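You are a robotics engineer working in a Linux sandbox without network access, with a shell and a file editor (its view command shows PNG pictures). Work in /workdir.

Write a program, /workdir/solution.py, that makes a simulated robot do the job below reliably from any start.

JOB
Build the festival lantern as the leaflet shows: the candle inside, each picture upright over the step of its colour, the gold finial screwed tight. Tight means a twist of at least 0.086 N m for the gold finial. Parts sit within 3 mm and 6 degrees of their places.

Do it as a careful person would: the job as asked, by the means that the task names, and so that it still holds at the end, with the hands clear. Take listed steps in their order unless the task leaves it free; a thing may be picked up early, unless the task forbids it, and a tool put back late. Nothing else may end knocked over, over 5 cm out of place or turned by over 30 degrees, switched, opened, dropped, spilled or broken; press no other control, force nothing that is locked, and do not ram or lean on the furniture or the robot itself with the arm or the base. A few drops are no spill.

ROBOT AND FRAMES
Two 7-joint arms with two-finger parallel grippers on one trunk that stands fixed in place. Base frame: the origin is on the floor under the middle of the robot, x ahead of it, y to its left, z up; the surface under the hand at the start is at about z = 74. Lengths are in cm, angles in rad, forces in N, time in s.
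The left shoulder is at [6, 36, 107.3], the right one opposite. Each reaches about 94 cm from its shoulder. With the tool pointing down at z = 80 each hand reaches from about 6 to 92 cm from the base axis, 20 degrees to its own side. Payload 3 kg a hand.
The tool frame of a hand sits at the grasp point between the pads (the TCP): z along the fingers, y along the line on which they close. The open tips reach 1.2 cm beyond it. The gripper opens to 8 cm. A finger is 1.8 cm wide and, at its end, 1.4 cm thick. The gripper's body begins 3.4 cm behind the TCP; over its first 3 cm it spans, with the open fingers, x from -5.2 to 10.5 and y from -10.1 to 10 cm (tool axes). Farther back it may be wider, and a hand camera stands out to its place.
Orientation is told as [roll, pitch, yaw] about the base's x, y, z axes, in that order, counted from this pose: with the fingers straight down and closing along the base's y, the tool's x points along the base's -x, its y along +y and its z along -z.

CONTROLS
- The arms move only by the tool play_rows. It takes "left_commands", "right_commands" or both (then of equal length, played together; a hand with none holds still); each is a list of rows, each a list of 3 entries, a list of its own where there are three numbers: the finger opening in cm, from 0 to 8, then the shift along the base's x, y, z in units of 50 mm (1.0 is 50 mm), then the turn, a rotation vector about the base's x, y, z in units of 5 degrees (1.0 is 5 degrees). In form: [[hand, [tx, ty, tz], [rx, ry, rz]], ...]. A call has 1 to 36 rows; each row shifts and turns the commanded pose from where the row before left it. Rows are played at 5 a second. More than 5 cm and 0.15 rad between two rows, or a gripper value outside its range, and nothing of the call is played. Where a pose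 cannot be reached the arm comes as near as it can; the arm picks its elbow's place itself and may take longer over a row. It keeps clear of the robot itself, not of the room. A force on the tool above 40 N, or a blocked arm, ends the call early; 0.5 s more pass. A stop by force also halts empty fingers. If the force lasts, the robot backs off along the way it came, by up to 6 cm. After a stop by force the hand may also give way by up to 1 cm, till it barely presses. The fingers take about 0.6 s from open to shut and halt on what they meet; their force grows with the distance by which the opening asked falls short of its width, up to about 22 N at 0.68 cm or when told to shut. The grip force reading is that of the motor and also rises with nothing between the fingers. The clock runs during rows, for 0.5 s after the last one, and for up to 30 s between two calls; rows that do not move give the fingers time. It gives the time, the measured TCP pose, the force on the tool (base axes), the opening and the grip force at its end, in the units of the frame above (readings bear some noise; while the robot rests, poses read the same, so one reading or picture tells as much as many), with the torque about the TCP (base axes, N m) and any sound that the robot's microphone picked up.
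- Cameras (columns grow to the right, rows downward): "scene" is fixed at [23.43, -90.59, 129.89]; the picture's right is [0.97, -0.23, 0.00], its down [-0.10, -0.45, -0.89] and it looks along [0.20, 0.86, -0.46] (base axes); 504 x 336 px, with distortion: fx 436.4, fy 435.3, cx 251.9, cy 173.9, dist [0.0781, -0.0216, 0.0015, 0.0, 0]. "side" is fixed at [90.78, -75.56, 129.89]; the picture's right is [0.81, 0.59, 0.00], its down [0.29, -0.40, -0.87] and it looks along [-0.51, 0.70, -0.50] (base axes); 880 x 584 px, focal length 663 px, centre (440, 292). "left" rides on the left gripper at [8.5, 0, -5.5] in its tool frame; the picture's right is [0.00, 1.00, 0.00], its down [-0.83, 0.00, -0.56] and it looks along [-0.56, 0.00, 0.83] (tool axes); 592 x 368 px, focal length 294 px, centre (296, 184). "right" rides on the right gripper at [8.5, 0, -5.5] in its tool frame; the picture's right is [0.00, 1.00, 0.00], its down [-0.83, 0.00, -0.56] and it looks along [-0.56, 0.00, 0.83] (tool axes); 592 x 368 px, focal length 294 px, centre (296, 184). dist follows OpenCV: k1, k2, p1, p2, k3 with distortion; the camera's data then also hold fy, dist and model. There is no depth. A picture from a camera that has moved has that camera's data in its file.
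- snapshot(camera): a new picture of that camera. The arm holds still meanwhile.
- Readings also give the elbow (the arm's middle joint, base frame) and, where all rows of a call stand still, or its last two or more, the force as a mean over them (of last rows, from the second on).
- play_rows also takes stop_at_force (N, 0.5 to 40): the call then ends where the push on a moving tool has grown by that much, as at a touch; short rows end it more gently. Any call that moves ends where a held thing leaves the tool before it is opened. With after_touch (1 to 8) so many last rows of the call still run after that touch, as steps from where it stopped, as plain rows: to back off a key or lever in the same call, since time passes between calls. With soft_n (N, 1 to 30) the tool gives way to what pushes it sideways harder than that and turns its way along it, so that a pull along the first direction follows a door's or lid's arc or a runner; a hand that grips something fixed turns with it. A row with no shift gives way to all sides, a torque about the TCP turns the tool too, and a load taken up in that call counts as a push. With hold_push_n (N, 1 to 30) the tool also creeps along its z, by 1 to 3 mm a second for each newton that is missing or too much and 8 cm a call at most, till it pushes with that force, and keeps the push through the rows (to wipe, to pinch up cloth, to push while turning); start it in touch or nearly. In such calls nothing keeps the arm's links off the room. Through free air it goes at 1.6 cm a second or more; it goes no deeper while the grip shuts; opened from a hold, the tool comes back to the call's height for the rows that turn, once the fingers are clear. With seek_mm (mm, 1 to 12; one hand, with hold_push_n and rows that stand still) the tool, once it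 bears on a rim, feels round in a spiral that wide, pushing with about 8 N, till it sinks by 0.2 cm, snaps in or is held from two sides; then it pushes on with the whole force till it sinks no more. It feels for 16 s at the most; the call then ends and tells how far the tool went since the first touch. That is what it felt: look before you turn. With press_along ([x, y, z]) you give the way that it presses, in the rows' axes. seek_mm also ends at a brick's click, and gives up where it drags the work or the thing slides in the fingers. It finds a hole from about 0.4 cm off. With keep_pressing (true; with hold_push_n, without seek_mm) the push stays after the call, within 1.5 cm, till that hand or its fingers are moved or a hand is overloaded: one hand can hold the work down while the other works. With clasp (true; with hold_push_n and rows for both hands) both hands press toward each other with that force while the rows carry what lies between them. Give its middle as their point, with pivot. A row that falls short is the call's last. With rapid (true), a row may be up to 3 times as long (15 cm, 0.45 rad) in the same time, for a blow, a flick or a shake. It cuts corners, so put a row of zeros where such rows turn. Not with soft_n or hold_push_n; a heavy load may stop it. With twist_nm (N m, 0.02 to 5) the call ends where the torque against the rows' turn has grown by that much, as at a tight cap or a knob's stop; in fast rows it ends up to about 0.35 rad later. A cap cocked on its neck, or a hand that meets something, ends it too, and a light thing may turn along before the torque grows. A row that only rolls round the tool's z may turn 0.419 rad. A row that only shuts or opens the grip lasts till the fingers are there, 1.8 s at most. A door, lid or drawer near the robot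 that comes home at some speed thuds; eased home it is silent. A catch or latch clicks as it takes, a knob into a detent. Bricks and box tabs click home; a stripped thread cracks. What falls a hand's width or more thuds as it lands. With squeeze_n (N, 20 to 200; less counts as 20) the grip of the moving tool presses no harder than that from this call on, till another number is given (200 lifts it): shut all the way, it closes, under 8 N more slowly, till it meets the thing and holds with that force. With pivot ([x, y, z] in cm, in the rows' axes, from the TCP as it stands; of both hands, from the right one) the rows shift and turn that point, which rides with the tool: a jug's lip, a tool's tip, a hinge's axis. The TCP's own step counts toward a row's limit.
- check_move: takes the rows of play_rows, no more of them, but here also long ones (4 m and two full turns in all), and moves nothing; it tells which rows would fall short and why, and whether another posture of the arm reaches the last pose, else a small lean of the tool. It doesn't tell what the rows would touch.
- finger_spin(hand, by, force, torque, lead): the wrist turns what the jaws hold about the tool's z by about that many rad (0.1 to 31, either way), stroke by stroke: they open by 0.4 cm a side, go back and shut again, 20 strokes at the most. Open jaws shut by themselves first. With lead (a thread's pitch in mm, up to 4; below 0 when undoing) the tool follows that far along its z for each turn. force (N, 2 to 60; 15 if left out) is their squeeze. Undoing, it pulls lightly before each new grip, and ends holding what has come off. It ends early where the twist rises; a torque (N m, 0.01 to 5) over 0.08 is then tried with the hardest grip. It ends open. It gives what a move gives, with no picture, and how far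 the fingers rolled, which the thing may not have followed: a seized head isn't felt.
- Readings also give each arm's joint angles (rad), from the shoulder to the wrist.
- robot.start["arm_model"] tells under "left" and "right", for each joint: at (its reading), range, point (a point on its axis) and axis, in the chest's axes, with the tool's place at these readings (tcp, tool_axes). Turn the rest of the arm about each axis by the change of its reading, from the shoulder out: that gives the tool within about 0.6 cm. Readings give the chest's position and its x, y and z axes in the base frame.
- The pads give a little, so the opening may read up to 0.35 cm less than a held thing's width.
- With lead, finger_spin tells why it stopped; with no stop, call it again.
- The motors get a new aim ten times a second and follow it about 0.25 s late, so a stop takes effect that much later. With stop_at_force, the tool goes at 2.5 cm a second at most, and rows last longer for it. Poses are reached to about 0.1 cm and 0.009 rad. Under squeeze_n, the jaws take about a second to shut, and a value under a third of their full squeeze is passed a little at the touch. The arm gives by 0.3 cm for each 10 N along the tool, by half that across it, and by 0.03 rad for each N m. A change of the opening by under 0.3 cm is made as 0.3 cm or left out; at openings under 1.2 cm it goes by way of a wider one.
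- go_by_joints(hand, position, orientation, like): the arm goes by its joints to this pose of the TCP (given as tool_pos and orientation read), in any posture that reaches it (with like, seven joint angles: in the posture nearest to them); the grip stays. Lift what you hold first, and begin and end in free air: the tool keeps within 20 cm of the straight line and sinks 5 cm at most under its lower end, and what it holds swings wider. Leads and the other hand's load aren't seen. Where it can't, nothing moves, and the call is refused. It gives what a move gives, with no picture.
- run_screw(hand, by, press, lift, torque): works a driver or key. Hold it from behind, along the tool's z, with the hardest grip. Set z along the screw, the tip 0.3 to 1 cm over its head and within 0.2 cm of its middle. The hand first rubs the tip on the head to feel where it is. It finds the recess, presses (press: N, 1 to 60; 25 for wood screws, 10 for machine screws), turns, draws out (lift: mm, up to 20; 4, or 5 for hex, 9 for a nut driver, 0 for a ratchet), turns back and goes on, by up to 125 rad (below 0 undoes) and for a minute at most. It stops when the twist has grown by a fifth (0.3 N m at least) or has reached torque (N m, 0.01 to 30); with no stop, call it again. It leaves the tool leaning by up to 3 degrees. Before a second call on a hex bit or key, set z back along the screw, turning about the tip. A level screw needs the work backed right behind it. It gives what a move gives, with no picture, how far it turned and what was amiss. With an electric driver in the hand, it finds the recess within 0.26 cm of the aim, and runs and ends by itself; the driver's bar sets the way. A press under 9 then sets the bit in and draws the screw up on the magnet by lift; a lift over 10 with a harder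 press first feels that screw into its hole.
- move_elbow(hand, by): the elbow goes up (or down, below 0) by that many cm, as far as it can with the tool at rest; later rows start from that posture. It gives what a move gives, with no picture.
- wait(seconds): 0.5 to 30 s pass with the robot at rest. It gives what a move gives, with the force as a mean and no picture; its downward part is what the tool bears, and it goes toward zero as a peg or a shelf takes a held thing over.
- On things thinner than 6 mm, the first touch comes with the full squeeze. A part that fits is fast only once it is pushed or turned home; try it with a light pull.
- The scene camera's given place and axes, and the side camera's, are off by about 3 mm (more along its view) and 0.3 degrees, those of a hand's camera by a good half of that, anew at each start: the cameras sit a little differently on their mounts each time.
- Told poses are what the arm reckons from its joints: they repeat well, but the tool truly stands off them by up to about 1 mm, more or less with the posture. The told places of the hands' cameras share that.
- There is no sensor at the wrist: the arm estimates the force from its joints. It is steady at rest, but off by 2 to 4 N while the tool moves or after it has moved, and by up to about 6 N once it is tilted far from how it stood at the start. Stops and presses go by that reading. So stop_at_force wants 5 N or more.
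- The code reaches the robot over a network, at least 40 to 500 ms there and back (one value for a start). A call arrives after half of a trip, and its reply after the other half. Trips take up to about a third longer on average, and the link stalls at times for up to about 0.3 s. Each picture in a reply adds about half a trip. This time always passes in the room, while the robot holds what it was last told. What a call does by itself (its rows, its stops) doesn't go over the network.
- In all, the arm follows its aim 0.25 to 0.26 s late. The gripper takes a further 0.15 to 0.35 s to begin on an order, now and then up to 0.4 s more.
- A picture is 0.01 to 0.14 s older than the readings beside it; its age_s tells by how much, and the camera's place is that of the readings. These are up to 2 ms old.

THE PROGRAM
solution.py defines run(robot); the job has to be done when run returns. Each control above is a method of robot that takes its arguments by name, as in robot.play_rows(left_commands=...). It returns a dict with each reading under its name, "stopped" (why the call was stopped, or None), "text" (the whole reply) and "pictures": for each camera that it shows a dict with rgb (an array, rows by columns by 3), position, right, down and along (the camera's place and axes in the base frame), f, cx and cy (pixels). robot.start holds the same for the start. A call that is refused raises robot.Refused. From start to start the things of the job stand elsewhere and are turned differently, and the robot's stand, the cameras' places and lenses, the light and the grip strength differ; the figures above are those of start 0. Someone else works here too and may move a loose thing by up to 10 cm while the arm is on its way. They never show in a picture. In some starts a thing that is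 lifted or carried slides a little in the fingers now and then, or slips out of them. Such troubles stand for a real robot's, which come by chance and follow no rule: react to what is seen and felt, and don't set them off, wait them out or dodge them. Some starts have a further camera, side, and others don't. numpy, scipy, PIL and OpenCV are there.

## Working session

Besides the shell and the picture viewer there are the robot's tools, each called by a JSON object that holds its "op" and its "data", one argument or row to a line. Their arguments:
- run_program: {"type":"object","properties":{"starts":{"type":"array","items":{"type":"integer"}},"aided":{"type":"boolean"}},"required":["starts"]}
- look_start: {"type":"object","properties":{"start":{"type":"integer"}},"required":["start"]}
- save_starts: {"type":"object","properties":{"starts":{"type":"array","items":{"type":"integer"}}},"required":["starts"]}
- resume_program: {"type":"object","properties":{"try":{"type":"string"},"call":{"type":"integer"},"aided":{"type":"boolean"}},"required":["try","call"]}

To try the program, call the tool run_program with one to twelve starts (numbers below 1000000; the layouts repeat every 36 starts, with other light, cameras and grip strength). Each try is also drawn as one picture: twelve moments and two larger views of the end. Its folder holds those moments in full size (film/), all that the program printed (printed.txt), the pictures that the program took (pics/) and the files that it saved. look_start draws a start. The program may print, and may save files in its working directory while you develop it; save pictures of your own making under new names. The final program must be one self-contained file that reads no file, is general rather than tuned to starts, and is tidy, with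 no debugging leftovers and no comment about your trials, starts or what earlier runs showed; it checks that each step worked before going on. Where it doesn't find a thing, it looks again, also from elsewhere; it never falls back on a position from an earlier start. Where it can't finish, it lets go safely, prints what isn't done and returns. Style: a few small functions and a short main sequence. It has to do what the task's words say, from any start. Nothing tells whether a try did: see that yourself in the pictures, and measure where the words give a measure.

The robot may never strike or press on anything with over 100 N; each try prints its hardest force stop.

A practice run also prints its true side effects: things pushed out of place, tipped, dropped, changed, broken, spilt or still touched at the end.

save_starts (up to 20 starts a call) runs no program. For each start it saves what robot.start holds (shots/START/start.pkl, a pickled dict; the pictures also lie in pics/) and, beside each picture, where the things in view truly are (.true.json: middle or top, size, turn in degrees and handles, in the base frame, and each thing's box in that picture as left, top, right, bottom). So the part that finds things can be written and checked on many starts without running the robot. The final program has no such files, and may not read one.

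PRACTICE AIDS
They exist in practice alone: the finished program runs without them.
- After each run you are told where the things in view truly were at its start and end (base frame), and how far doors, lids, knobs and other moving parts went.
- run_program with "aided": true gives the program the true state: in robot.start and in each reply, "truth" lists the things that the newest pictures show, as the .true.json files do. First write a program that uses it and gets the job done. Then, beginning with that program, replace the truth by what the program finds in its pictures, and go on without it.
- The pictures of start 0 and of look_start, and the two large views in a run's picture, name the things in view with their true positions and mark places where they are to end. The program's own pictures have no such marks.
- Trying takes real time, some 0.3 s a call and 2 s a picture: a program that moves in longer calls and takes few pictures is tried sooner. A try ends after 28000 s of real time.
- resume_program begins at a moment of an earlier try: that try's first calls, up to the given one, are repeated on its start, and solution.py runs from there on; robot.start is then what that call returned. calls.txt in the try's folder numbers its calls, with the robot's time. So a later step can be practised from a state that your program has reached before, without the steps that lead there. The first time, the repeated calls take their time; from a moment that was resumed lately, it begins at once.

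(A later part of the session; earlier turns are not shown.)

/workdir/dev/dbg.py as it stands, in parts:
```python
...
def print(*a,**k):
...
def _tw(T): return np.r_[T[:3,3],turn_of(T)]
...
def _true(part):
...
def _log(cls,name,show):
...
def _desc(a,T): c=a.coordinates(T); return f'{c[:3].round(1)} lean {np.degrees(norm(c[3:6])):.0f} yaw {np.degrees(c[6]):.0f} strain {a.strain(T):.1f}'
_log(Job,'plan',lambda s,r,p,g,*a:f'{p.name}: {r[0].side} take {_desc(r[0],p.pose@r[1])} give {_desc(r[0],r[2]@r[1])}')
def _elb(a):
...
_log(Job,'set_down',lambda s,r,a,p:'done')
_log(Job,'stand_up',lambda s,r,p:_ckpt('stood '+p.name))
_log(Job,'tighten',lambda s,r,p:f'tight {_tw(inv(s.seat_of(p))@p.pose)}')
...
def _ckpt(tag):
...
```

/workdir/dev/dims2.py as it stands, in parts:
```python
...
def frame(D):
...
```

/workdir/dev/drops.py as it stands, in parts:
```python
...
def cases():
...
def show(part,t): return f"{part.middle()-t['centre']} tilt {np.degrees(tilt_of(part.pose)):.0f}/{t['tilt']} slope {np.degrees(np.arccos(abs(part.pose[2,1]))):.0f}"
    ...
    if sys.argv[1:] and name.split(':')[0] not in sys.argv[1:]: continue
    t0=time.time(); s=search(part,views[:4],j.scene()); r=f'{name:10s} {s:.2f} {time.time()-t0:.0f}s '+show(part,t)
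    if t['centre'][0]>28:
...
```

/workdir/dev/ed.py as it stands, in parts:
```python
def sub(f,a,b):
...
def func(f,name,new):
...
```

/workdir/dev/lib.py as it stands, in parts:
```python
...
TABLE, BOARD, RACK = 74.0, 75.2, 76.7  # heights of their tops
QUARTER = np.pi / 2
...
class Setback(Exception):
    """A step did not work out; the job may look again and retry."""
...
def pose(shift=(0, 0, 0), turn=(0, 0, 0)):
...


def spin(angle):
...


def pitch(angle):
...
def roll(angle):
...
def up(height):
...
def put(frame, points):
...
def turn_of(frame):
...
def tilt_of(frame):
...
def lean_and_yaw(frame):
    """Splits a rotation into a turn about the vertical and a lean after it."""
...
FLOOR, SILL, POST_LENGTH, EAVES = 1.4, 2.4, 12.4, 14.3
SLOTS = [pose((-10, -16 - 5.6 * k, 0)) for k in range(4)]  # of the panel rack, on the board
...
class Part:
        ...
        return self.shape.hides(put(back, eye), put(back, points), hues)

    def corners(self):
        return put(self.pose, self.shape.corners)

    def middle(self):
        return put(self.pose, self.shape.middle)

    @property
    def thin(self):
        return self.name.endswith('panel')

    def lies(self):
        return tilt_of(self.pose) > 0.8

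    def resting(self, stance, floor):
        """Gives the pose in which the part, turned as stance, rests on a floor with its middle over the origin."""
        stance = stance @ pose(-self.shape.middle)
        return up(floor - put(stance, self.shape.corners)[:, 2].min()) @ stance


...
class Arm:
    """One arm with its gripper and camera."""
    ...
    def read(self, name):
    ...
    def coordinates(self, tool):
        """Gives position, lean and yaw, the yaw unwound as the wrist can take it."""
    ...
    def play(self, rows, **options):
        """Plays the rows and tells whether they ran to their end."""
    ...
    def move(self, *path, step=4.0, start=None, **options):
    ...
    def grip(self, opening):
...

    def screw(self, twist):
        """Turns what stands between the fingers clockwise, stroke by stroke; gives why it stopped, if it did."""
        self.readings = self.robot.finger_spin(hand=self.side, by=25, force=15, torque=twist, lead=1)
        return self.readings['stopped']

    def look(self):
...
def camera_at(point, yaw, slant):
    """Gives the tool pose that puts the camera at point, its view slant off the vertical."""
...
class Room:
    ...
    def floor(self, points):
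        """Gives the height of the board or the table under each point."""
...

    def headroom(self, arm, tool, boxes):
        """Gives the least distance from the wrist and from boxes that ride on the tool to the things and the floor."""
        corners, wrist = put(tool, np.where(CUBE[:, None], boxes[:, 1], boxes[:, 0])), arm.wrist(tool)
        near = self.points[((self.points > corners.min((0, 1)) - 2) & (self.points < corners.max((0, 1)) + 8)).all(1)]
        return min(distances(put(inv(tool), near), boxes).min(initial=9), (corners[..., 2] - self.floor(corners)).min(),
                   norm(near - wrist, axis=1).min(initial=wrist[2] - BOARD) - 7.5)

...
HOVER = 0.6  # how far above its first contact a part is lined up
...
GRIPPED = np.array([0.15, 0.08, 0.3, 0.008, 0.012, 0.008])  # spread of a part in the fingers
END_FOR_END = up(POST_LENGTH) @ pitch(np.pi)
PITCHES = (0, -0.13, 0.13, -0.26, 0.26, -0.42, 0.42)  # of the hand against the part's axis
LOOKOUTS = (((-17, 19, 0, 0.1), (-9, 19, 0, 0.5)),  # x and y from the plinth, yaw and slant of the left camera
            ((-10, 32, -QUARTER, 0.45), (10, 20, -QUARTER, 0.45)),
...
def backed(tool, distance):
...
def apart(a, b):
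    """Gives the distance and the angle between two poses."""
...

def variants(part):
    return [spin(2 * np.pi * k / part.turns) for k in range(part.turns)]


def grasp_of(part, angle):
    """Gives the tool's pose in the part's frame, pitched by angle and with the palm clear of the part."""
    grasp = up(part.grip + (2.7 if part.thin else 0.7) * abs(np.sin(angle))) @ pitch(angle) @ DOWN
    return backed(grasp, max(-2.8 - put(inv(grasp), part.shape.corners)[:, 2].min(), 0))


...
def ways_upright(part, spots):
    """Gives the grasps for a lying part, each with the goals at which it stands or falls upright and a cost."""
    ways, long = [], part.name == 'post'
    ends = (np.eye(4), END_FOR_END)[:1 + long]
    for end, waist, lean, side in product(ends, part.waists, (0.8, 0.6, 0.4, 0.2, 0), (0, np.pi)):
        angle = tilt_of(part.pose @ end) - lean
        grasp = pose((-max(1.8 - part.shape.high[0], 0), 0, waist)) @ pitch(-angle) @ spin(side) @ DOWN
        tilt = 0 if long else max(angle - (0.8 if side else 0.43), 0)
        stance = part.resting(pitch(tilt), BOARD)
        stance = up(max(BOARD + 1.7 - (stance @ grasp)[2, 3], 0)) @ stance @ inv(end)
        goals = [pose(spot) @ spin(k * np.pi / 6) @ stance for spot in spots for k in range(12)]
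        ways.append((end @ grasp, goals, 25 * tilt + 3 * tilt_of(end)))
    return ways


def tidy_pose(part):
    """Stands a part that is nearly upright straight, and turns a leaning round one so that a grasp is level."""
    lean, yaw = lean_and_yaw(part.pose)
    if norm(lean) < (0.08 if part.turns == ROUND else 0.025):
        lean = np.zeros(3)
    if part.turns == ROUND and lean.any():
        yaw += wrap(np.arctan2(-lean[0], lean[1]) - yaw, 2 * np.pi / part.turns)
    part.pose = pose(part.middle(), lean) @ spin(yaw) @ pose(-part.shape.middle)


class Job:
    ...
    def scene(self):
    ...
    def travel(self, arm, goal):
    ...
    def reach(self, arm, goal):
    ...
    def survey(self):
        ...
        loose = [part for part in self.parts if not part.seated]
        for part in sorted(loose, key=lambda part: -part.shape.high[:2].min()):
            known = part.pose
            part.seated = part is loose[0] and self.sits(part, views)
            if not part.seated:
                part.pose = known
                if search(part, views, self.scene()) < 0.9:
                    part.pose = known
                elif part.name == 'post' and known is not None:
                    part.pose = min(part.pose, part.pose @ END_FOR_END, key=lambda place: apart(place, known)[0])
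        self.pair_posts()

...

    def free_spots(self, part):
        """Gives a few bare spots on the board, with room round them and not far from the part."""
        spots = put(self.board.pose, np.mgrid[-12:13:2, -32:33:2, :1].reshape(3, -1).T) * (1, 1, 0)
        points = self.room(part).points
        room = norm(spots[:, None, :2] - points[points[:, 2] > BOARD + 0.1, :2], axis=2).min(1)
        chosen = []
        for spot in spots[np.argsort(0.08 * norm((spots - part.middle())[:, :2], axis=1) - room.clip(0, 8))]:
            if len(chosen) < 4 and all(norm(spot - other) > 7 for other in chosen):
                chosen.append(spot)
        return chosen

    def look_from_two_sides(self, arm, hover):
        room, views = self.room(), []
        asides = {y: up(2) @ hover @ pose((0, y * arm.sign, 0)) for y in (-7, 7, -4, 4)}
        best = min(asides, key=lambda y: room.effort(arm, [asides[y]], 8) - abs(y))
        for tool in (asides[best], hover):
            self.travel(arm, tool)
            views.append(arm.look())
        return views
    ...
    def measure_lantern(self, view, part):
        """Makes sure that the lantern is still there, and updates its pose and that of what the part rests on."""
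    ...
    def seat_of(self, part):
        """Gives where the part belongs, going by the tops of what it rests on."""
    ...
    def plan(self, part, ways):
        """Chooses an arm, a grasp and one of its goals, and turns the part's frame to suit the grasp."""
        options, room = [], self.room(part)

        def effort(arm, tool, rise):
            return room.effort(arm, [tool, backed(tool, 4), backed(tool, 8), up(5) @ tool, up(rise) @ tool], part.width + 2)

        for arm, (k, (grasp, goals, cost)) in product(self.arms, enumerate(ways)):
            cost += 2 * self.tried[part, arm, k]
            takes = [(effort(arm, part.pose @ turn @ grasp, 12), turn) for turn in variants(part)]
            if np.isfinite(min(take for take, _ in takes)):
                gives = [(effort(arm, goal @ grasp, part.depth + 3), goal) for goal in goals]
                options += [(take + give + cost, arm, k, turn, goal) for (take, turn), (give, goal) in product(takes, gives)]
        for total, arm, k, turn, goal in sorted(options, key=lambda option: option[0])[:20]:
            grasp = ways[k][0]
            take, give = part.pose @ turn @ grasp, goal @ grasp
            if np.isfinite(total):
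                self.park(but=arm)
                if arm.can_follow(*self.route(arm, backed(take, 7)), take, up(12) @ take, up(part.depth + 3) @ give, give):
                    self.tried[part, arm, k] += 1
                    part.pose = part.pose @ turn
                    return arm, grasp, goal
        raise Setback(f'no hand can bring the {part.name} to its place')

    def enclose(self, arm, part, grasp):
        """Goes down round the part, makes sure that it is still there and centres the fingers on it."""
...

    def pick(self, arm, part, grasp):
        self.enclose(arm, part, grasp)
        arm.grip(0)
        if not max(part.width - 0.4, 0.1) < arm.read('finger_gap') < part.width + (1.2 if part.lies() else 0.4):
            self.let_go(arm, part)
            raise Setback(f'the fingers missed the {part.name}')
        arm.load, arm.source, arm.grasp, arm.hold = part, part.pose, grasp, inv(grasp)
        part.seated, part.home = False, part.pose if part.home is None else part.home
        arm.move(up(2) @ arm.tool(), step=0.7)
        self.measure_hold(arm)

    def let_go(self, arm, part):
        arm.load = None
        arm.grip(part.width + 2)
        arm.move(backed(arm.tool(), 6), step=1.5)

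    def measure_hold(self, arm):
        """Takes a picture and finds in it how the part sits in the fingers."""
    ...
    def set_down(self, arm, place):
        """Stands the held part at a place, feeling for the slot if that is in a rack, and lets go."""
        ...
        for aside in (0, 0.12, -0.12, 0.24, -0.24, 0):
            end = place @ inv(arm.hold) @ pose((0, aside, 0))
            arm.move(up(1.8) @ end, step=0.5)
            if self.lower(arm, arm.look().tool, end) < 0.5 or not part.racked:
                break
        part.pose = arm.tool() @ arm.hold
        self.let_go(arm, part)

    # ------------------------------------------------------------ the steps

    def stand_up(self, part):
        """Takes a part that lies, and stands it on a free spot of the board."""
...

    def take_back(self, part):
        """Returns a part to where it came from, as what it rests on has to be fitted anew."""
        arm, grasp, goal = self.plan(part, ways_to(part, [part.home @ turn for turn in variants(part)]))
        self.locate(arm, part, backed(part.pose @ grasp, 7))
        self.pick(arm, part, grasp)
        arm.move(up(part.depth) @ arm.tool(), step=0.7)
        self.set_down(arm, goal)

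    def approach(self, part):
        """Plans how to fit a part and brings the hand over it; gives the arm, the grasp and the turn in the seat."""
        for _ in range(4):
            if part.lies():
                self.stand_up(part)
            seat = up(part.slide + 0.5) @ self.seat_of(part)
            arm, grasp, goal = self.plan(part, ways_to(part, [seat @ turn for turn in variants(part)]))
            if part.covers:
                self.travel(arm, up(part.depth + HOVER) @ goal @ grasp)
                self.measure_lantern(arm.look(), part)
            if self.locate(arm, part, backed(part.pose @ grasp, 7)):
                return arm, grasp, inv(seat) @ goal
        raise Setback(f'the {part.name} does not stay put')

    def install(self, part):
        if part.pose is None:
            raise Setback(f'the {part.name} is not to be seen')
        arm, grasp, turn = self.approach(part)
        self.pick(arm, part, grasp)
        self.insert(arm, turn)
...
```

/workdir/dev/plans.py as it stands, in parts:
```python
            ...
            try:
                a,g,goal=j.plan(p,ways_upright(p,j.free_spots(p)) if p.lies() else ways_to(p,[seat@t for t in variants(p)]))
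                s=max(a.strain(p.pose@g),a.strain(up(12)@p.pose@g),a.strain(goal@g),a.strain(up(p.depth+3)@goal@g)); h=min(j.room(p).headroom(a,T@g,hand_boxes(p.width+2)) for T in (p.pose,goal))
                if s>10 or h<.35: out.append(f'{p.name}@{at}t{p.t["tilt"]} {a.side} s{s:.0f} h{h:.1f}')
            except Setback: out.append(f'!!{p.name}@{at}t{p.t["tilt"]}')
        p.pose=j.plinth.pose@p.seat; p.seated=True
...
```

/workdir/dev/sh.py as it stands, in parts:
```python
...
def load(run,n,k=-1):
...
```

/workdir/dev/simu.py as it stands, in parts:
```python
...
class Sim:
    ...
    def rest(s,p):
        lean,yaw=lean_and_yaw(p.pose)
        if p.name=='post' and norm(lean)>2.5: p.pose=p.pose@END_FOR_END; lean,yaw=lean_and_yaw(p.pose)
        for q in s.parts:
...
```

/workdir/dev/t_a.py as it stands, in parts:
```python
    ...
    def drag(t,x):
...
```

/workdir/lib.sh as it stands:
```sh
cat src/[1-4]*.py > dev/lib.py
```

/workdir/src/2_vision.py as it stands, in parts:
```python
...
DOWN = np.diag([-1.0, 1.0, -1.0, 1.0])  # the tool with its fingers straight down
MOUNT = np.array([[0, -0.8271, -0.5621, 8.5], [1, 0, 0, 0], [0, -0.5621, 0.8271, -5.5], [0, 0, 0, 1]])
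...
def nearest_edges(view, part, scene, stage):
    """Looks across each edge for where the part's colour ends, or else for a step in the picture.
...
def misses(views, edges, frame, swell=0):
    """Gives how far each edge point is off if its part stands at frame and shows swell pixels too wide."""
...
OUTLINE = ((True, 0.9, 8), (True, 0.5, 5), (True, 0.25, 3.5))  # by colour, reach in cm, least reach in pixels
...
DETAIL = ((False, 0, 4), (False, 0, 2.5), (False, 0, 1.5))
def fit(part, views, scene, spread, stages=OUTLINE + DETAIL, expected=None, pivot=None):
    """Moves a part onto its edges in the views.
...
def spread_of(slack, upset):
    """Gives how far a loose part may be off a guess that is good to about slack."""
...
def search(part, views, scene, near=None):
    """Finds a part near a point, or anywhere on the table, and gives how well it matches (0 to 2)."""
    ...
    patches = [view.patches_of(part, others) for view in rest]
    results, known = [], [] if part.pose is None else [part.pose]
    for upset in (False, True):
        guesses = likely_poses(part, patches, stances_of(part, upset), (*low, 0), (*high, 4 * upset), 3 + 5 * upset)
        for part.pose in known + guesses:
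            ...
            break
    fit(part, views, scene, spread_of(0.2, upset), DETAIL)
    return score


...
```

```bash
cd /workdir && cat > dev/y.py <<'E'
from ed import *
# ---- parts
sub('g','''    def lies(self):''','''    @property
    def ends(self):
        """Gives the turns that may put the part's ends one for the other without changing its looks much."""
        return [np.eye(4), up(self.shape.high[2]) @ pitch(np.pi)][:1 + self.racked]

    def lies(self):''')
sub('j',"END_FOR_END = up(POST_LENGTH) @ pitch(np.pi)\n","")
sub('j','''    ends = (np.eye(4), END_FOR_END)[:1 + long]
    for end, waist, lean, side in product(ends,''','''    for end, waist, lean, side in product(part.ends,''')
sub('j','''                elif part.name == 'post' and known is not None:
                    part.pose = min(part.pose, part.pose @ END_FOR_END, key=lambda place: apart(place, known)[0])
''','')
sub('v','''    results, known = [], [] if part.pose is None else [part.pose]
''','''    results, known = [], [] if part.pose is None else [part.pose]
    upward = sum(frame[:3, 2] for frame in known) + np.array([0, 0, 0.3])
''')
sub('v','''    fit(part, views, scene, spread_of(0.2, upset), DETAIL)
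    return score
''','''    part.pose = max((part.pose @ end for end in part.ends), key=lambda frame: frame[:3, 2] @ upward)
    fit(part, views, scene, spread_of(0.2, upset), DETAIL)
    return score


def find_top(panel, views, scene):
    """Turns a panel's frame round if its cut corners, which mark its foot, show at the other end."""
    bulges, before = [], panel.pose
    for panel.pose in (before @ end for end in panel.ends):
        edges = [nearest_edges(view, panel, scene, (True, 0.3, 3)) for view in views]
        errors, heights = misses(views, edges, panel.pose), np.concatenate([edge[0][:, 2] for edge in edges])
        at_cuts = errors[(abs(heights - 0.2) < 0.15) & np.isfinite(errors)]
        bulges.append(np.nanmedian(errors) - np.median(at_cuts) if len(at_cuts) > 8 else 0.14)
    panel.pose = before @ panel.ends[int(bulges[0] > bulges[1] + 0.06)]
''')
# ---- room
sub('a','''    def headroom(self''','''    def tipped(self, hinge, width, length):
        """Gives how the frame at a lying panel's rim comes to stand once a finger presses on the panel near it."""
        if tilt_of(hinge) > 0.45:
            return hinge
        corners = put(hinge, list(product((-width / 2, width / 2), (0, length), [0])))
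        corners[:, 2] = self.floor(corners)
        under = put(inv(hinge), self.points)
        under = under[(abs(under - (0, length / 2, -2.5)) < (width / 2, length / 2, 3)).all(1)]
        faces = ConvexHull(np.vstack([under, put(inv(hinge), corners), (0, length / 2, -20)])).equations
        faces, finger = faces[faces[:, 2] > 0.7], np.array([0, length - 7.3, 0])
        x, y, _, depth = max(faces / faces[:, 2:3], key=lambda face: face[:3] @ finger + face[3])
        return hinge @ pose(finger - (0, 0, y * finger[1] + depth), (-y, x, 0)) @ pose(-finger)

    def headroom(self''')
sub('a','''    def screw(self''','''    def drag(self, *path):
        """Goes down till the fingertips press on something, and slides it along a level path."""
        self.move(up(-5) @ self.tool(), step=0.2, stop_at_force=6)
        self.play([[self.opening, [0, 0, 0], [0, 0, 0]]] * 4, hold_push_n=10)
        self.play(self.rows(path, 0.4, 0.05), hold_push_n=10)
        self.move(up(4) @ self.tool(), step=1)

    def screw(self''')
# ---- ways
func('j','grasp_of','''
def clear_of_palm(part, grasp):
    return backed(grasp, max(-2.8 - put(inv(grasp), part.shape.corners)[:, 2].min(), 0))


def grasp_of(part, angle, aside=0):
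    """Gives the tool's pose in the part's frame, pitched by angle."""
    height = part.grip + (2.7 if part.thin else 0.7) * abs(np.sin(angle))
    return clear_of_palm(part, pose((aside, 0, height)) @ pitch(angle) @ DOWN)
''')
func('j','ways_to','''
def ways_to(part, places):
    """Gives the grasps that bring a standing part to one of the places, each with its goals and a cost."""
    goals = [place @ turn for place in places for turn in variants(part)]
    return [(grasp_of(part, angle, aside), goals, 15 * abs(angle) + 3 * abs(aside))
            for aside in ((0, -2.3, 2.3) if part.thin else (0,)) for angle in PITCHES]


def ways_to_rack(panel, slots):
    """Gives grasps all round a panel's rim, with the goals at which it stands in a slot, at best upright."""
    ways, inner = [], panel.shape.high - panel.shape.middle - 1.3
    for x, z, angle in product(*[(-1, -0.5, 0, 0.5, 1)] * 2, np.arange(16) * np.pi / 8):
        grasp = clear_of_palm(panel, pose(panel.shape.middle + inner * (x, 0, z)) @ pitch(angle) @ DOWN)
        rim = (abs(grasp[:3, 3] - panel.shape.middle) - inner)[::2].max()
        for quarters in (0, 1, -1, 2):
            stance = panel.resting(pitch(quarters * QUARTER), 0)
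            if max(abs(x), abs(z)) == 1 and -0.1 < rim < 0.6 and tilt_of(stance @ grasp @ DOWN) < 0.8:
                ways.append((grasp, [slot @ turn @ stance for slot in slots for turn in variants(panel)], 30 * abs(quarters)))
    return ways
''')
sub('j','''def tidy_pose(part):''','''def hinge_of(panel, rim):
    """Gives the frame at a lying panel's rim (0 is its foot), z up and y across the panel, and the size along x and y."""
    width, length = np.roll((panel.shape.high - panel.shape.low)[::2], rim)
    face = spin(np.pi * (panel.pose[2, 1] > 0)) @ pose(panel.shape.middle) @ roll(QUARTER)
    return face @ spin(rim * QUARTER) @ pose((0, -length / 2, -panel.width / 2)), width, length


def levering(panel, place, room, rim, side):
    """Gives the openings and tool poses that take up a lying panel.

    One finger presses near the rim and so tips the panel; the other gets behind the raised rim.
    The jaws then close step by step while the hand swings the panel up about the low one.
    """
    hinge, width, length = hinge_of(panel, rim)
    hinge, thickness = room.tipped(place @ hinge, width, length), panel.width
    slope = np.arctan2(hinge[2, 1], hinge[2, 2])
    first = max(0.26, slope - 0.15)
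    gaps = [*np.arange((thickness + BITE * np.cos(first)) / np.sin(first), thickness, -0.33), thickness]
    path = []
    for gap in gaps:
        angle = np.arctan2(BITE, gap) + np.arcsin(thickness / np.hypot(BITE, gap))
        rise = angle - first - (0.3 + slope - first) * min((angle - first) / 0.75, 1)
        edge = hinge @ roll(rise) @ pose((0, length, 0))
        path.append((gap, edge @ roll(-angle) @ pose((0, -gap / 2, 1.2 - BITE)) @ spin(side) @ DOWN))
    return path if 0.15 < slope < 1.2 and abs(hinge[2, 0]) < 0.25 else []


def brinks(board, panel):
    """Gives the poses in which a panel juts over the board's edge far enough to be tipped, each with that rim."""
    half = board.shape.high
    edges = ([(half[0], y, QUARTER) for y in range(-30, 31, 2)] + [(-half[0], y, -QUARTER) for y in range(-30, 31, 2)]
             + [(x, -half[1], 0) for x in (-2, 0, 2)])
    for (x, y, yaw), rim in product(edges, range(4)):
        hinge, _, length = hinge_of(panel, rim)
        if rim % 2 or yaw >= 0:  # little of the table is left on the robot's side
            yield board.pose @ pose((x, y, 0)) @ spin(yaw) @ pose((0, -0.37 * length, 0)) @ inv(hinge), rim


def tidy_pose(part):''')
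sub('j',"LOOKOUTS = (","BITE = 1.75  # how far a finger reaches past the rim of a panel that it levers up\nLOOKOUTS = (")
# ---- finding
func('j','free_spots','''
    def free_spots(self, part):
        """Gives a few bare spots on the board, with room round them and not far from the part."""
        spots = put(self.board.pose, np.mgrid[-12:13:2, -32:33:2, :1].reshape(3, -1).T)
        points = self.room(part).points
        room = norm(spots[:, None, :2] - points[points[:, 2] > BOARD + 0.1, :2], axis=2).min(1)
        order = 0.08 * norm(spots - part.middle(), axis=1) - room.clip(0, 6 + part.shape.high[0])
        chosen = []
        for spot in spots[np.argsort(order)]:
            if len(chosen) < 4 and all(norm(spot - other) > 7 for other in chosen):
                chosen.append(spot)
        return [pose(spot) for spot in chosen]

    def free_slots(self, panel):
        points = np.vstack([put(part.pose, part.shape.wire) for part in self.scene() if part is not panel])
        slots = [self.board.pose @ slot for slot in SLOTS]
        return [slot for slot in slots if not (abs(put(inv(slot), points)[:, :2]) < (4.6, 1)).all(1).any()]
''')
sub('j','''        stance = part.resting(pitch(tilt), BOARD)
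        stance = up(max(BOARD + 1.7 - (stance @ grasp)[2, 3], 0)) @ stance @ inv(end)
        goals = [pose(spot) @ spin(k * np.pi / 6) @ stance for spot in spots for k in range(12)]
        ways.append((end @ grasp, goals, 25 * tilt + 3 * tilt_of(end)))
''','''        stance = part.resting(pitch(tilt), 0)
        stance = up(max(1.7 - (stance @ grasp)[2, 3], 0)) @ stance @ inv(end)
        goals = [spot @ spin(k * np.pi / 6) @ stance for spot in spots for k in range(12)]
        ways.append((end @ grasp, goals, 25 * tilt + 3 * tilt_of(end)))
''')
func('j','locate','''
    def look_for(self, arm, part, hover):
        """Measures a loose part from beside and from where the hand hovers, and gives the views."""
        before, views = part.pose, self.look_from_two_sides(arm, hover)
        if search(part, views, self.scene(), part.middle()) < 0.9:
            part.pose = None
            raise Setback(f'the {part.name} is not where it was')
        tidy_pose(part)
        part.pose = min((part.pose @ turn for turn in variants(part)), key=lambda frame: apart(frame, before)[1])
        return views

    def locate(self, arm, part, hover):
        """Measures a loose part and tells whether it is as was thought."""
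        before = part.pose
        self.look_for(arm, part, hover)
        distance, angle = apart(part.pose, before)
        return distance < 0.8 and angle < (0.1 if part.lies() else 0.3)

    def inspect(self, panel):
        """Looks at the face of a panel that has been astray, to learn how it lies and which end is its top."""
        room, options = self.room(), []
        for arm, yaw, slant, distance in product(self.arms, np.arange(12) * np.pi / 6, (0.1, 0.4, 0.7), (21, 27)):
            along = (camera_at(np.zeros(3), yaw, slant) @ MOUNT)[:3, 2]
            tool = camera_at(panel.middle() - distance * along, yaw, slant)
            options.append((room.effort(arm, [tool], 8) + distance / 3 - 15 * abs(along @ panel.pose[:3, 1]), arm, tool))
        _, arm, tool = min(options, key=lambda option: option[0])
        arm.opening = 8
        views = self.look_for(arm, panel, tool)
        find_top(panel, views, self.scene())
        fit(self.board, views, self.scene(), (0.3, 0.3, 0.02, 0.001, 0.001, 0.004), OUTLINE[-1:] + DETAIL)
''')
# ---- taking
sub('j','''        """Chooses an arm, a grasp and one of its goals, and turns the part's frame to suit the grasp."""''',
 '''        """Chooses an arm, a grasp and one of its goals, if any will do, and turns the part's frame to suit the grasp."""''')
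sub('j','''        raise Setback(f'no hand can bring the {part.name} to its place')
''','''        return None
''')
func('j','pick','''
    def pick(self, arm, part, grasp):
        self.enclose(arm, part, grasp)
        self.lift(arm, part, grasp)

    def lift(self, arm, part, grasp):
        """Shuts the fingers, makes sure that they have the part and nothing else, and raises it a little."""
        arm.grip(0)
        spare = 0.2 if part.thin else 1.2 if part.lies() else 0.4
        if not max(part.width - 0.4, 0.1) < arm.read('finger_gap') < part.width + spare:
            self.let_go(arm, part)
            raise Setback(f'the fingers missed the {part.name}')
        arm.load, arm.source, arm.grasp, arm.hold = part, part.pose, grasp, inv(grasp)
        part.seated, part.home = False, part.pose if part.home is None else part.home
        arm.move(up(2) @ arm.tool(), step=0.7)
        self.measure_hold(arm)
''')
sub('j','''    # ------------------------------------------------------------ the steps
''','''    # ------------------------------------------------------------ parts that have gone astray

    def best_levering(self, panel, place, room, rims=range(4)):
        """Gives the cost, arm, rim and side of the easiest way to lever up a panel that lies at this place."""
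        options = [(np.inf, None, None, None)]
        for rim, side in product(rims, (0, np.pi)):
            path = levering(panel, place, room, rim, side)
            for arm in self.arms if path else ():
                cost = max(room.effort(arm, [up(0.5) @ tool, up(4) @ tool], gap) for gap, tool in [*path[::6], path[-1]])
                options.append((cost + 6 * min(rim, 4 - rim), arm, rim, side))
        return min(options, key=lambda option: option[0])

    def lever_up(self, arm, panel, rim, side):
        """Takes up a lying panel, and stands it in a slot on the rim that it was swung about."""
        path = levering(panel, panel.pose, self.room(panel), rim, side)
        (widest, last), hinge, _, length = path[0], *hinge_of(panel, rim)
        ahead = (panel.pose @ hinge)[:3, 1] * (1, 1, 0)
        arm.opening = widest
        self.reach(arm, pose(0.6 * ahead) @ up(3) @ last)
        arm.move(pose(0.6 * ahead) @ last, start=arm.look().tool, step=0.2, stop_at_force=10)
        last, rows = arm.look().tool, []
        for gap, tool in path[1:]:
            tool, arm.opening = pose(0.15 * (gap - widest) * ahead) @ up(-0.3) @ tool, gap * (gap > 1.2)
            rows, last = rows + arm.rows([last, tool], 0.5) + arm.rows([tool, tool], 1), tool
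        arm.play(rows)
        grasp = hinge @ pose((0, length + 1.2 - BITE, panel.width / 2)) @ roll(-QUARTER) @ spin(side) @ DOWN
        self.lift(arm, panel, grasp)
        stance = panel.resting(roll(QUARTER) @ inv(hinge), 0)
        goals = [slot @ turn @ stance for slot in self.free_slots(panel) for turn in variants(panel)]
        room = self.room(panel)
        self.set_down(arm, min(goals, key=lambda goal: room.effort(arm, [goal @ grasp], 2.3), default=arm.source))

    def obstruction(self, panel, track):
        """Rates how far a panel that slides along a track runs into things, most of all those that must not yield."""
        cost = 0
        for thing in (self.board, *self.scene()):
            points = put(thing.pose, thing.shape.wire)
            points = points[abs(points[:, 2] - BOARD - 0.9) < 0.8]
            if thing is not panel and len(points):
                local = np.array([put(inv(place @ pose(panel.shape.middle)), points) for place in track])
                depth = (panel.shape.high - panel.shape.middle - abs(local))[..., ::2].min(2)
                loose = thing in self.parts and not (thing.seated or thing.racked)
                cost += (3 if loose else 40) * depth[:, depth[0] < 0].max(initial=0)
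        return cost

    def drag_to_brink(self, panel):
        """Slides a lying panel under the fingertips to where it can be tipped over the board's edge."""
        room, options = self.room(panel), []
        face = spin(np.pi * (panel.pose[2, 1] > 0)) @ pose(panel.shape.middle) @ roll(QUARTER)
        start = pose(panel.middle()) @ spin(lean_and_yaw(panel.pose @ face)[1]) @ DOWN
        for goal, rim in brinks(self.board, panel):
            end = pose((*put(goal, panel.shape.middle)[:2], start[2, 3])) @ spin(lean_and_yaw(goal @ face)[1]) @ DOWN
            shift, angle = (end - start)[:3, 3], apart(start, end)[1]
            if norm(shift) < 30 and angle < 2.4 and np.isfinite(lever := self.best_levering(panel, goal, room, [rim])[0]):
                for bend in ((0.5, 0.5, 0), (0.1, 0.9, 0), (0.9, 0.1, 0)):
                    path = [start, pose(shift * bend - shift) @ end, end]
                    track = [tool @ DOWN @ inv(face) for tool in between(path, 1.5)]
                    options.append((lever + norm(shift) / 2 + 3 * angle + self.obstruction(panel, track), path))
        for cost, path in sorted(options, key=lambda option: option[0])[:25]:
            holds = [(room.effort(arm, tools, 3), arm, tools) for arm in self.arms for k in range(12)
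                     for tools in [[up(1.4) @ tool @ spin(k * np.pi / 6) for tool in between(path, 3)]]]
            effort, arm, tools = min(holds, key=lambda hold: hold[0])
            if cost + effort < 120:
                arm.opening = 3
                self.reach(arm, up(3) @ tools[0])
                arm.drag(*tools)
                panel.pose = path[-1] @ DOWN @ inv(face)
                return
        raise Setback(f'the {panel.name} lies so that it cannot be taken')

    def take_up(self, panel):
        cost, arm, rim, side = self.best_levering(panel, panel.pose, self.room(panel))
        self.tried[panel] += 1
        if np.isfinite(cost) and self.tried[panel] % 3:
            self.lever_up(arm, panel, rim, side)
        else:
            self.drag_to_brink(panel)

    def shift(self, part):
        """Brings a part that no hand can take straight to its seat to where it stands upright and free."""
        if part.thin:
            ways = ways_to_rack(part, self.free_slots(part))
        else:
            ways = (ways_upright if part.lies() else ways_to)(part, self.free_spots(part))
        if plan := self.plan(part, ways):
            arm, grasp, goal = plan
            if self.locate(arm, part, backed(part.pose @ grasp, 7)):
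                self.pick(arm, part, grasp)
                self.set_down(arm, goal)
                if not part.thin:
                    part.pose = pose((*part.middle()[:2], BOARD)) @ spin(lean_and_yaw(arm.tool() @ DOWN)[1])
        elif part.thin:
            self.take_up(part)
        else:
            raise Setback(f'no hand can take the {part.name}')

    # ------------------------------------------------------------ the steps
''')
func('j','stand_up','')
func('j','take_back','''
    def take_back(self, part):
        """Returns a part to where it came from, as what it rests on has to be fitted anew."""
        plan = self.plan(part, ways_to(part, [part.home]))
        if not plan:
            raise Setback(f'no hand can take the {part.name} out again')
        arm, grasp, goal = plan
        self.locate(arm, part, backed(part.pose @ grasp, 7))
        self.pick(arm, part, grasp)
        arm.move(up(part.depth) @ arm.tool(), step=0.7)
        self.set_down(arm, goal)
''')
func('j','approach','''
    def approach(self, part):
        """Plans how to fit a part and brings the hand over it; gives the arm, the grasp and the turn in the seat."""
        for _ in range(8):
            if part.thin and (part.home is not None or tilt_of(part.pose) > 0.15):
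                self.inspect(part)
            seat = up(part.slide + 0.5) @ self.seat_of(part)
            plan = not part.lies() and self.plan(part, ways_to(part, [seat]))
            if not plan:
                self.shift(part)
                continue
            arm, grasp, goal = plan
            if part.covers:
                self.travel(arm, up(part.depth + HOVER) @ goal @ grasp)
                self.measure_lantern(arm.look(), part)
            if self.locate(arm, part, backed(part.pose @ grasp, 7)):
                return arm, grasp, inv(seat) @ goal
        raise Setback(f'the {part.name} cannot be brought to stand free')
''')
sub('j','''def variants(part):''','''def between(path, step):
    """Gives poses along a path of level poses, at most step apart."""
    poses = path[:1]
    for a, b in zip(path, path[1:]):
        shift, turn = (b - a)[:3, 3], turn_of(inv(a) @ b)
        count = 1 + int(max(norm(shift), 6 * norm(turn)) / step)
        poses += [pose(shift * k) @ a @ pose(turn=turn * k) for k in np.arange(1, count + 1) / count]
    return poses


def variants(part):''')
sub('d',"lambda s,r,p,g,*a:f'{p.name}: {r[0].side}","lambda s,r,p,g,*a:f'{p.name}: none' if not r else f'{p.name}: {r[0].side}")
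sub('d',"_log(Job,'stand_up',lambda s,r,p:_ckpt('stood '+p.name))","""_log(Job,'shift',lambda s,r,p:_ckpt('shifted '+p.name))
_log(Job,'inspect',lambda s,r,p:f"{p.name} at {p.middle()} tilt {np.degrees(tilt_of(p.pose)):.0f} slope {np.degrees(np.arccos(abs(p.pose[2,1]))):.0f} board {_tw(s.board.pose)}"+_true(p))
_log(Job,'lever_up',lambda s,r,a,p,rim,side:f'{a.side} rim {rim}')
_log(Job,'lift',lambda s,r,a,p,g:f"gap {a.read('finger_gap')}" if p.lies() else '')
_log(Job,'drag_to_brink',lambda s,r,p:f'to {put(inv(s.board.pose),p.middle())}')""")
sub('dev/simu.py',"p.pose=p.pose@END_FOR_END","p.pose=p.pose@p.ends[1]")
sub('dev/plans.py','''a,g,goal=j.plan(p,ways_upright(p,j.free_spots(p)) if p.lies() else ways_to(p,[seat@t for t in variants(p)]))''','''a,g,goal=j.plan(p,ways_upright(p,j.free_spots(p)) if p.lies() else ways_to(p,[seat]))''')
sub('dev/plans.py','except Setback','except TypeError')
E
python dev/y.py && sh lib.sh && cat > dev/x.py <<'E'
from drops import *
from ed import *
def desc(a,T): c=a.coordinates(T); return f'{a.side} {c[:3].round(1)} lean {np.degrees(norm(c[3:6])):.0f} yaw {np.degrees(c[6]):.0f}'
for name,j,part,views,t in cases():
    if sys.argv[1:] and name.split(':')[0] not in sys.argv[1:]: continue
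    if search(part,views[:4],j.scene())<.9: part.pose=None; continue
    if t['centre'][0]>28: search(part,views[4:],j.scene(),part.middle())
    find_top(part,views[2:],j.scene()); keep=part.pose; t0=time.time(); r=f'{name:10s} {put(inv(j.board.pose),part.middle())} '+show(part,t)[-22:]
    plan=not part.lies() and j.plan(part,ways_to(part,[up(.5)@j.seat_of(part)]))
    if plan: r+=' direct '+desc(plan[0],part.pose@plan[1])
    elif plan:=j.plan(part,ways_to_rack(part,j.free_slots(part))): r+=f' rack {desc(plan[0],part.pose@plan[1])} -> tilt {np.degrees(tilt_of(plan[2])):.0f}'
    else:
        c,a,rim,side=j.best_levering(part,part.pose,j.room(part))
        if a: r+=f' lever {c:.0f} {a.side} rim {rim}'
        else:
            j.reach=lambda a,g:None; Arm.drag=lambda a,*p:globals().update(D=desc(a,p[0])+' -> '+desc(a,p[-1]))
            try: j.drag_to_brink(part); r+=f' drag to {put(inv(j.board.pose),part.middle())} {D}'
            except Setback: r+=' NONE'
    print(r,f'{time.time()-t0:.0f}s',flush=True); part.pose=keep
E
(OMP_NUM_THREADS=1 timeout 550 python dev/x.py 0 1 6 > log1.txt 2>&1 & OMP_NUM_THREADS=1 timeout 550 python dev/x.py 7 9 33 > log2.txt 2>&1; wait; cat log1.txt log2.txt)
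```

```text
0:purple   [ -7.42 -23.62   5.07] 8] tilt 27/28 slope 63 rack right [ 38.1 -27.8  83.7] lean 51 yaw -9 -> tilt 0 1s
0:orange   [ -9.89 -24.31   4.09]  ] tilt 90/90 slope 62 NONE 3s
0:yellow   [-10.06 -18.26   5.97] ] tilt 155/25 slope 65 drag to [-15.86 -12.     5.96] left [ 32.4 -24.4  82.5] lean 0 yaw -90 -> left [ 26.6 -18.1  82.5] lean 0 yaw -90 2s
1:purple   [  1.81 -58.15  -0.04] 09] tilt 92/93 slope 6 NONE 1s
1:orange   [  7.88 -34.06   0.74] 11] tilt 90/90 slope 4 drag to [ 15.86 -30.     0.74] right [ 50.5 -19.5  77.2] lean 0 yaw 96 -> right [ 58.4 -15.3  77.2] lean 0 yaw 181 2s
6:purple   [-21.72 -21.99  -0.25] 11] tilt 95/96 slope 6 lever 19 left rim 1 1s
6:orange   [-24.68 -21.83  -0.07] 29] tilt 87/93 slope 6 lever 10 left rim 1 1s
6:blue     [ -0.07 -15.41   0.82] 16] tilt 89/90 slope 9 NONE 5s
6:yellow   [-16.88  -6.79   1.34] 7] tilt 89/90 slope 13 lever 13 right rim 2 1s
7:purple   [-13.18 -17.21   4.44] 6] tilt 90/90 slope 75 rack right [ 29.1 -12.6  82.5] lean 47 yaw 1 -> tilt 0 1s
7:blue     [ -3.05 -12.06   0.44] 23] tilt 89/90 slope 1 NONE 5s
9:purple   [ -4.59 -21.55   6.31]  ] tilt 16/17 slope 85 direct right [ 47.7 -20.9  84.6] lean 16 yaw 4 0s
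9:orange   [ -6.34 -22.45   5.39] .08] tilt 7/7 slope 83 direct right [ 45.  -21.7  84.5] lean 16 yaw 10 0s
9:yellow   [-31.3  -18.8    3.68]  ] tilt 88/90 slope 58 rack left [ 20.1 -14.6  81.6] lean 51 yaw -53 -> tilt 0 2s
33:purple  [ -6.26 -22.01   5.31] 5] tilt 13/13 slope 77 direct right [ 36.  -28.4  84. ] lean 15 yaw -2 0s
33:orange  [-10.12 -27.44   5.49] .13] tilt 6/6 slope 84 direct right [ 32.1 -35.   84.6] lean 17 yaw -0 0s
33:blue    [ 0.17 -9.74  2.49] 5] tilt 67/67 slope 23 NONE 4s
33:yellow  [ -9.96 -16.29   5.43] .1 ] tilt 6/6 slope 84 direct left [ 30.1 -23.8  83.8] lean 6 yaw -181 0s
```

```bash
cd /workdir && cat > dev/y.py <<'E'
from ed import *
sub('v',"bulges.append(np.nanmedian(errors) - np.median(at_cuts) if","bulges.append(abs(np.nanmedian(errors) - np.median(at_cuts)) if")
E
python dev/y.py; sh lib.sh; grep -n 'checkpoint' runs/042_start1/log.txt | head -3; cat > dev/y.py <<'E'
from drops import *
for ck in (14,41):
    for f in glob.glob('runs/042_start1/ck*.pkl'):
        c=pickle.load(open(f,'rb'))
        if abs(c['n']-ck)<6: print(c['n'],c['board'][:3,3])
for name,j,part,views,t in cases():
    if name not in ('6:blue','7:blue'): continue
    search(part,views[4:],j.scene(),np.array(t['centre'])); panel=part; self=j; room=j.room(part); options=[]
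    print(name,[(p.name,put(inv(j.board.pose),p.middle())[:2].round(1)) for p in j.scene() if p.name!='post'])
    face = spin(np.pi * (panel.pose[2, 1] > 0)) @ pose(panel.shape.middle) @ roll(QUARTER)
    start = pose(panel.middle()) @ spin(lean_and_yaw(panel.pose @ face)[1]) @ DOWN
    for goal, rim in brinks(self.board, panel):
        end = pose((*put(goal, panel.shape.middle)[:2], start[2, 3])) @ spin(lean_and_yaw(goal @ face)[1]) @ DOWN
        shift, angle = (end - start)[:3, 3], apart(start, end)[1]
        if norm(shift) < 30 and angle < 2.4 and np.isfinite(lever := self.best_levering(panel, goal, room, [rim])[0]):
            for bend in ((0.5, 0.5, 0), (0.1, 0.9, 0), (0.9, 0.1, 0)):
                path = [start, pose(shift * bend - shift) @ end, end]
                track = [tool @ DOWN @ inv(face) for tool in between(path, 1.5)]
                o=self.obstruction(panel, track); options.append((lever + norm(shift) / 2 + 3 * angle + o, lever,o,angle,rim,bend,put(inv(j.board.pose),end[:3,3]),path))
    print(len(options))
    for o in sorted(options,key=lambda o:o[0])[:6]:
        print(np.round(o[:4],1),*o[4:7],min(room.effort(arm,[up(1.4) @ tool @ spin(k * np.pi / 6) for tool in between(o[7], 3)],3) for arm in j.arms for k in range(12)))
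E
python dev/y.py
```

```text
20:=== checkpoint 14 survey
47:=== checkpoint 42 survey
66:=== checkpoint 73 candle
14 [42.49 -2.3  75.05]
42 [42.17 14.49 75.14]
6:blue [('plinth', array([ 5.9, -1.8])), ('candle', array([ 5.9, -1.8])), ('blue panel', array([ -0.1, -15.4])), ('yellow panel', array([-10., -16.])), ('top frame', array([ 8.5, 17.9])), ('large roof', array([  7.4, -27.1])), ('small roof', array([ 3.5, 37.9])), ('finial', array([-20.5,  -3.2]))]
123
[28.6 15.   5.1  0.2] 2 (0.5, 0.5, 0) [ 15.63 -14.     0.85] inf
[30.6  6.7 13.1  0.2] 1 (0.9, 0.1, 0) [  2.   -35.86   0.8 ] inf
[30.6  6.7 13.1  0.2] 1 (0.5, 0.5, 0) [  2.   -35.86   0.8 ] inf
[30.7  6.7 13.2  0.2] 1 (0.9, 0.1, 0) [ -0.   -35.86   0.8 ] inf
[30.7 15.   7.3  0.2] 2 (0.9, 0.1, 0) [ 15.63 -14.     0.85] inf
[31.6 14.9  8.2  0.2] 2 (0.9, 0.1, 0) [ 15.63 -16.     0.84] inf
7:blue [('plinth', array([ 6.1, -0.1])), ('candle', array([ 6.1, -0. ])), ('blue panel', array([ -3.1, -12.1])), ('yellow panel', array([-10., -16.])), ('top frame', array([ 8.5, 17.7])), ('large roof', array([ 12.4, -23.7])), ('small roof', array([ 3.2, 36.2])), ('finial', array([-15. ,  -1.1]))]
126
[43.8  9.9 19.6  0.8] 3 (0.5, 0.5, 0) [-15.86   8.     0.47] inf
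[44.2  9.4 21.3  0.8] 3 (0.5, 0.5, 0) [-15.86   6.     0.46] inf
[44.6  2.3 28.   0.8] 0 (0.9, 0.1, 0) [ -0.   -35.64   0.35] inf
[44.7  8.3 21.9  0.8] 3 (0.9, 0.1, 0) [  2.   -35.86   0.35] inf
[49.1 10.9 23.   0.8] 3 (0.5, 0.5, 0) [-15.86  10.     0.48] inf
[53.2  8.4 32.   0.8] 3 (0.5, 0.5, 0) [-15.86   4.     0.46] inf
```

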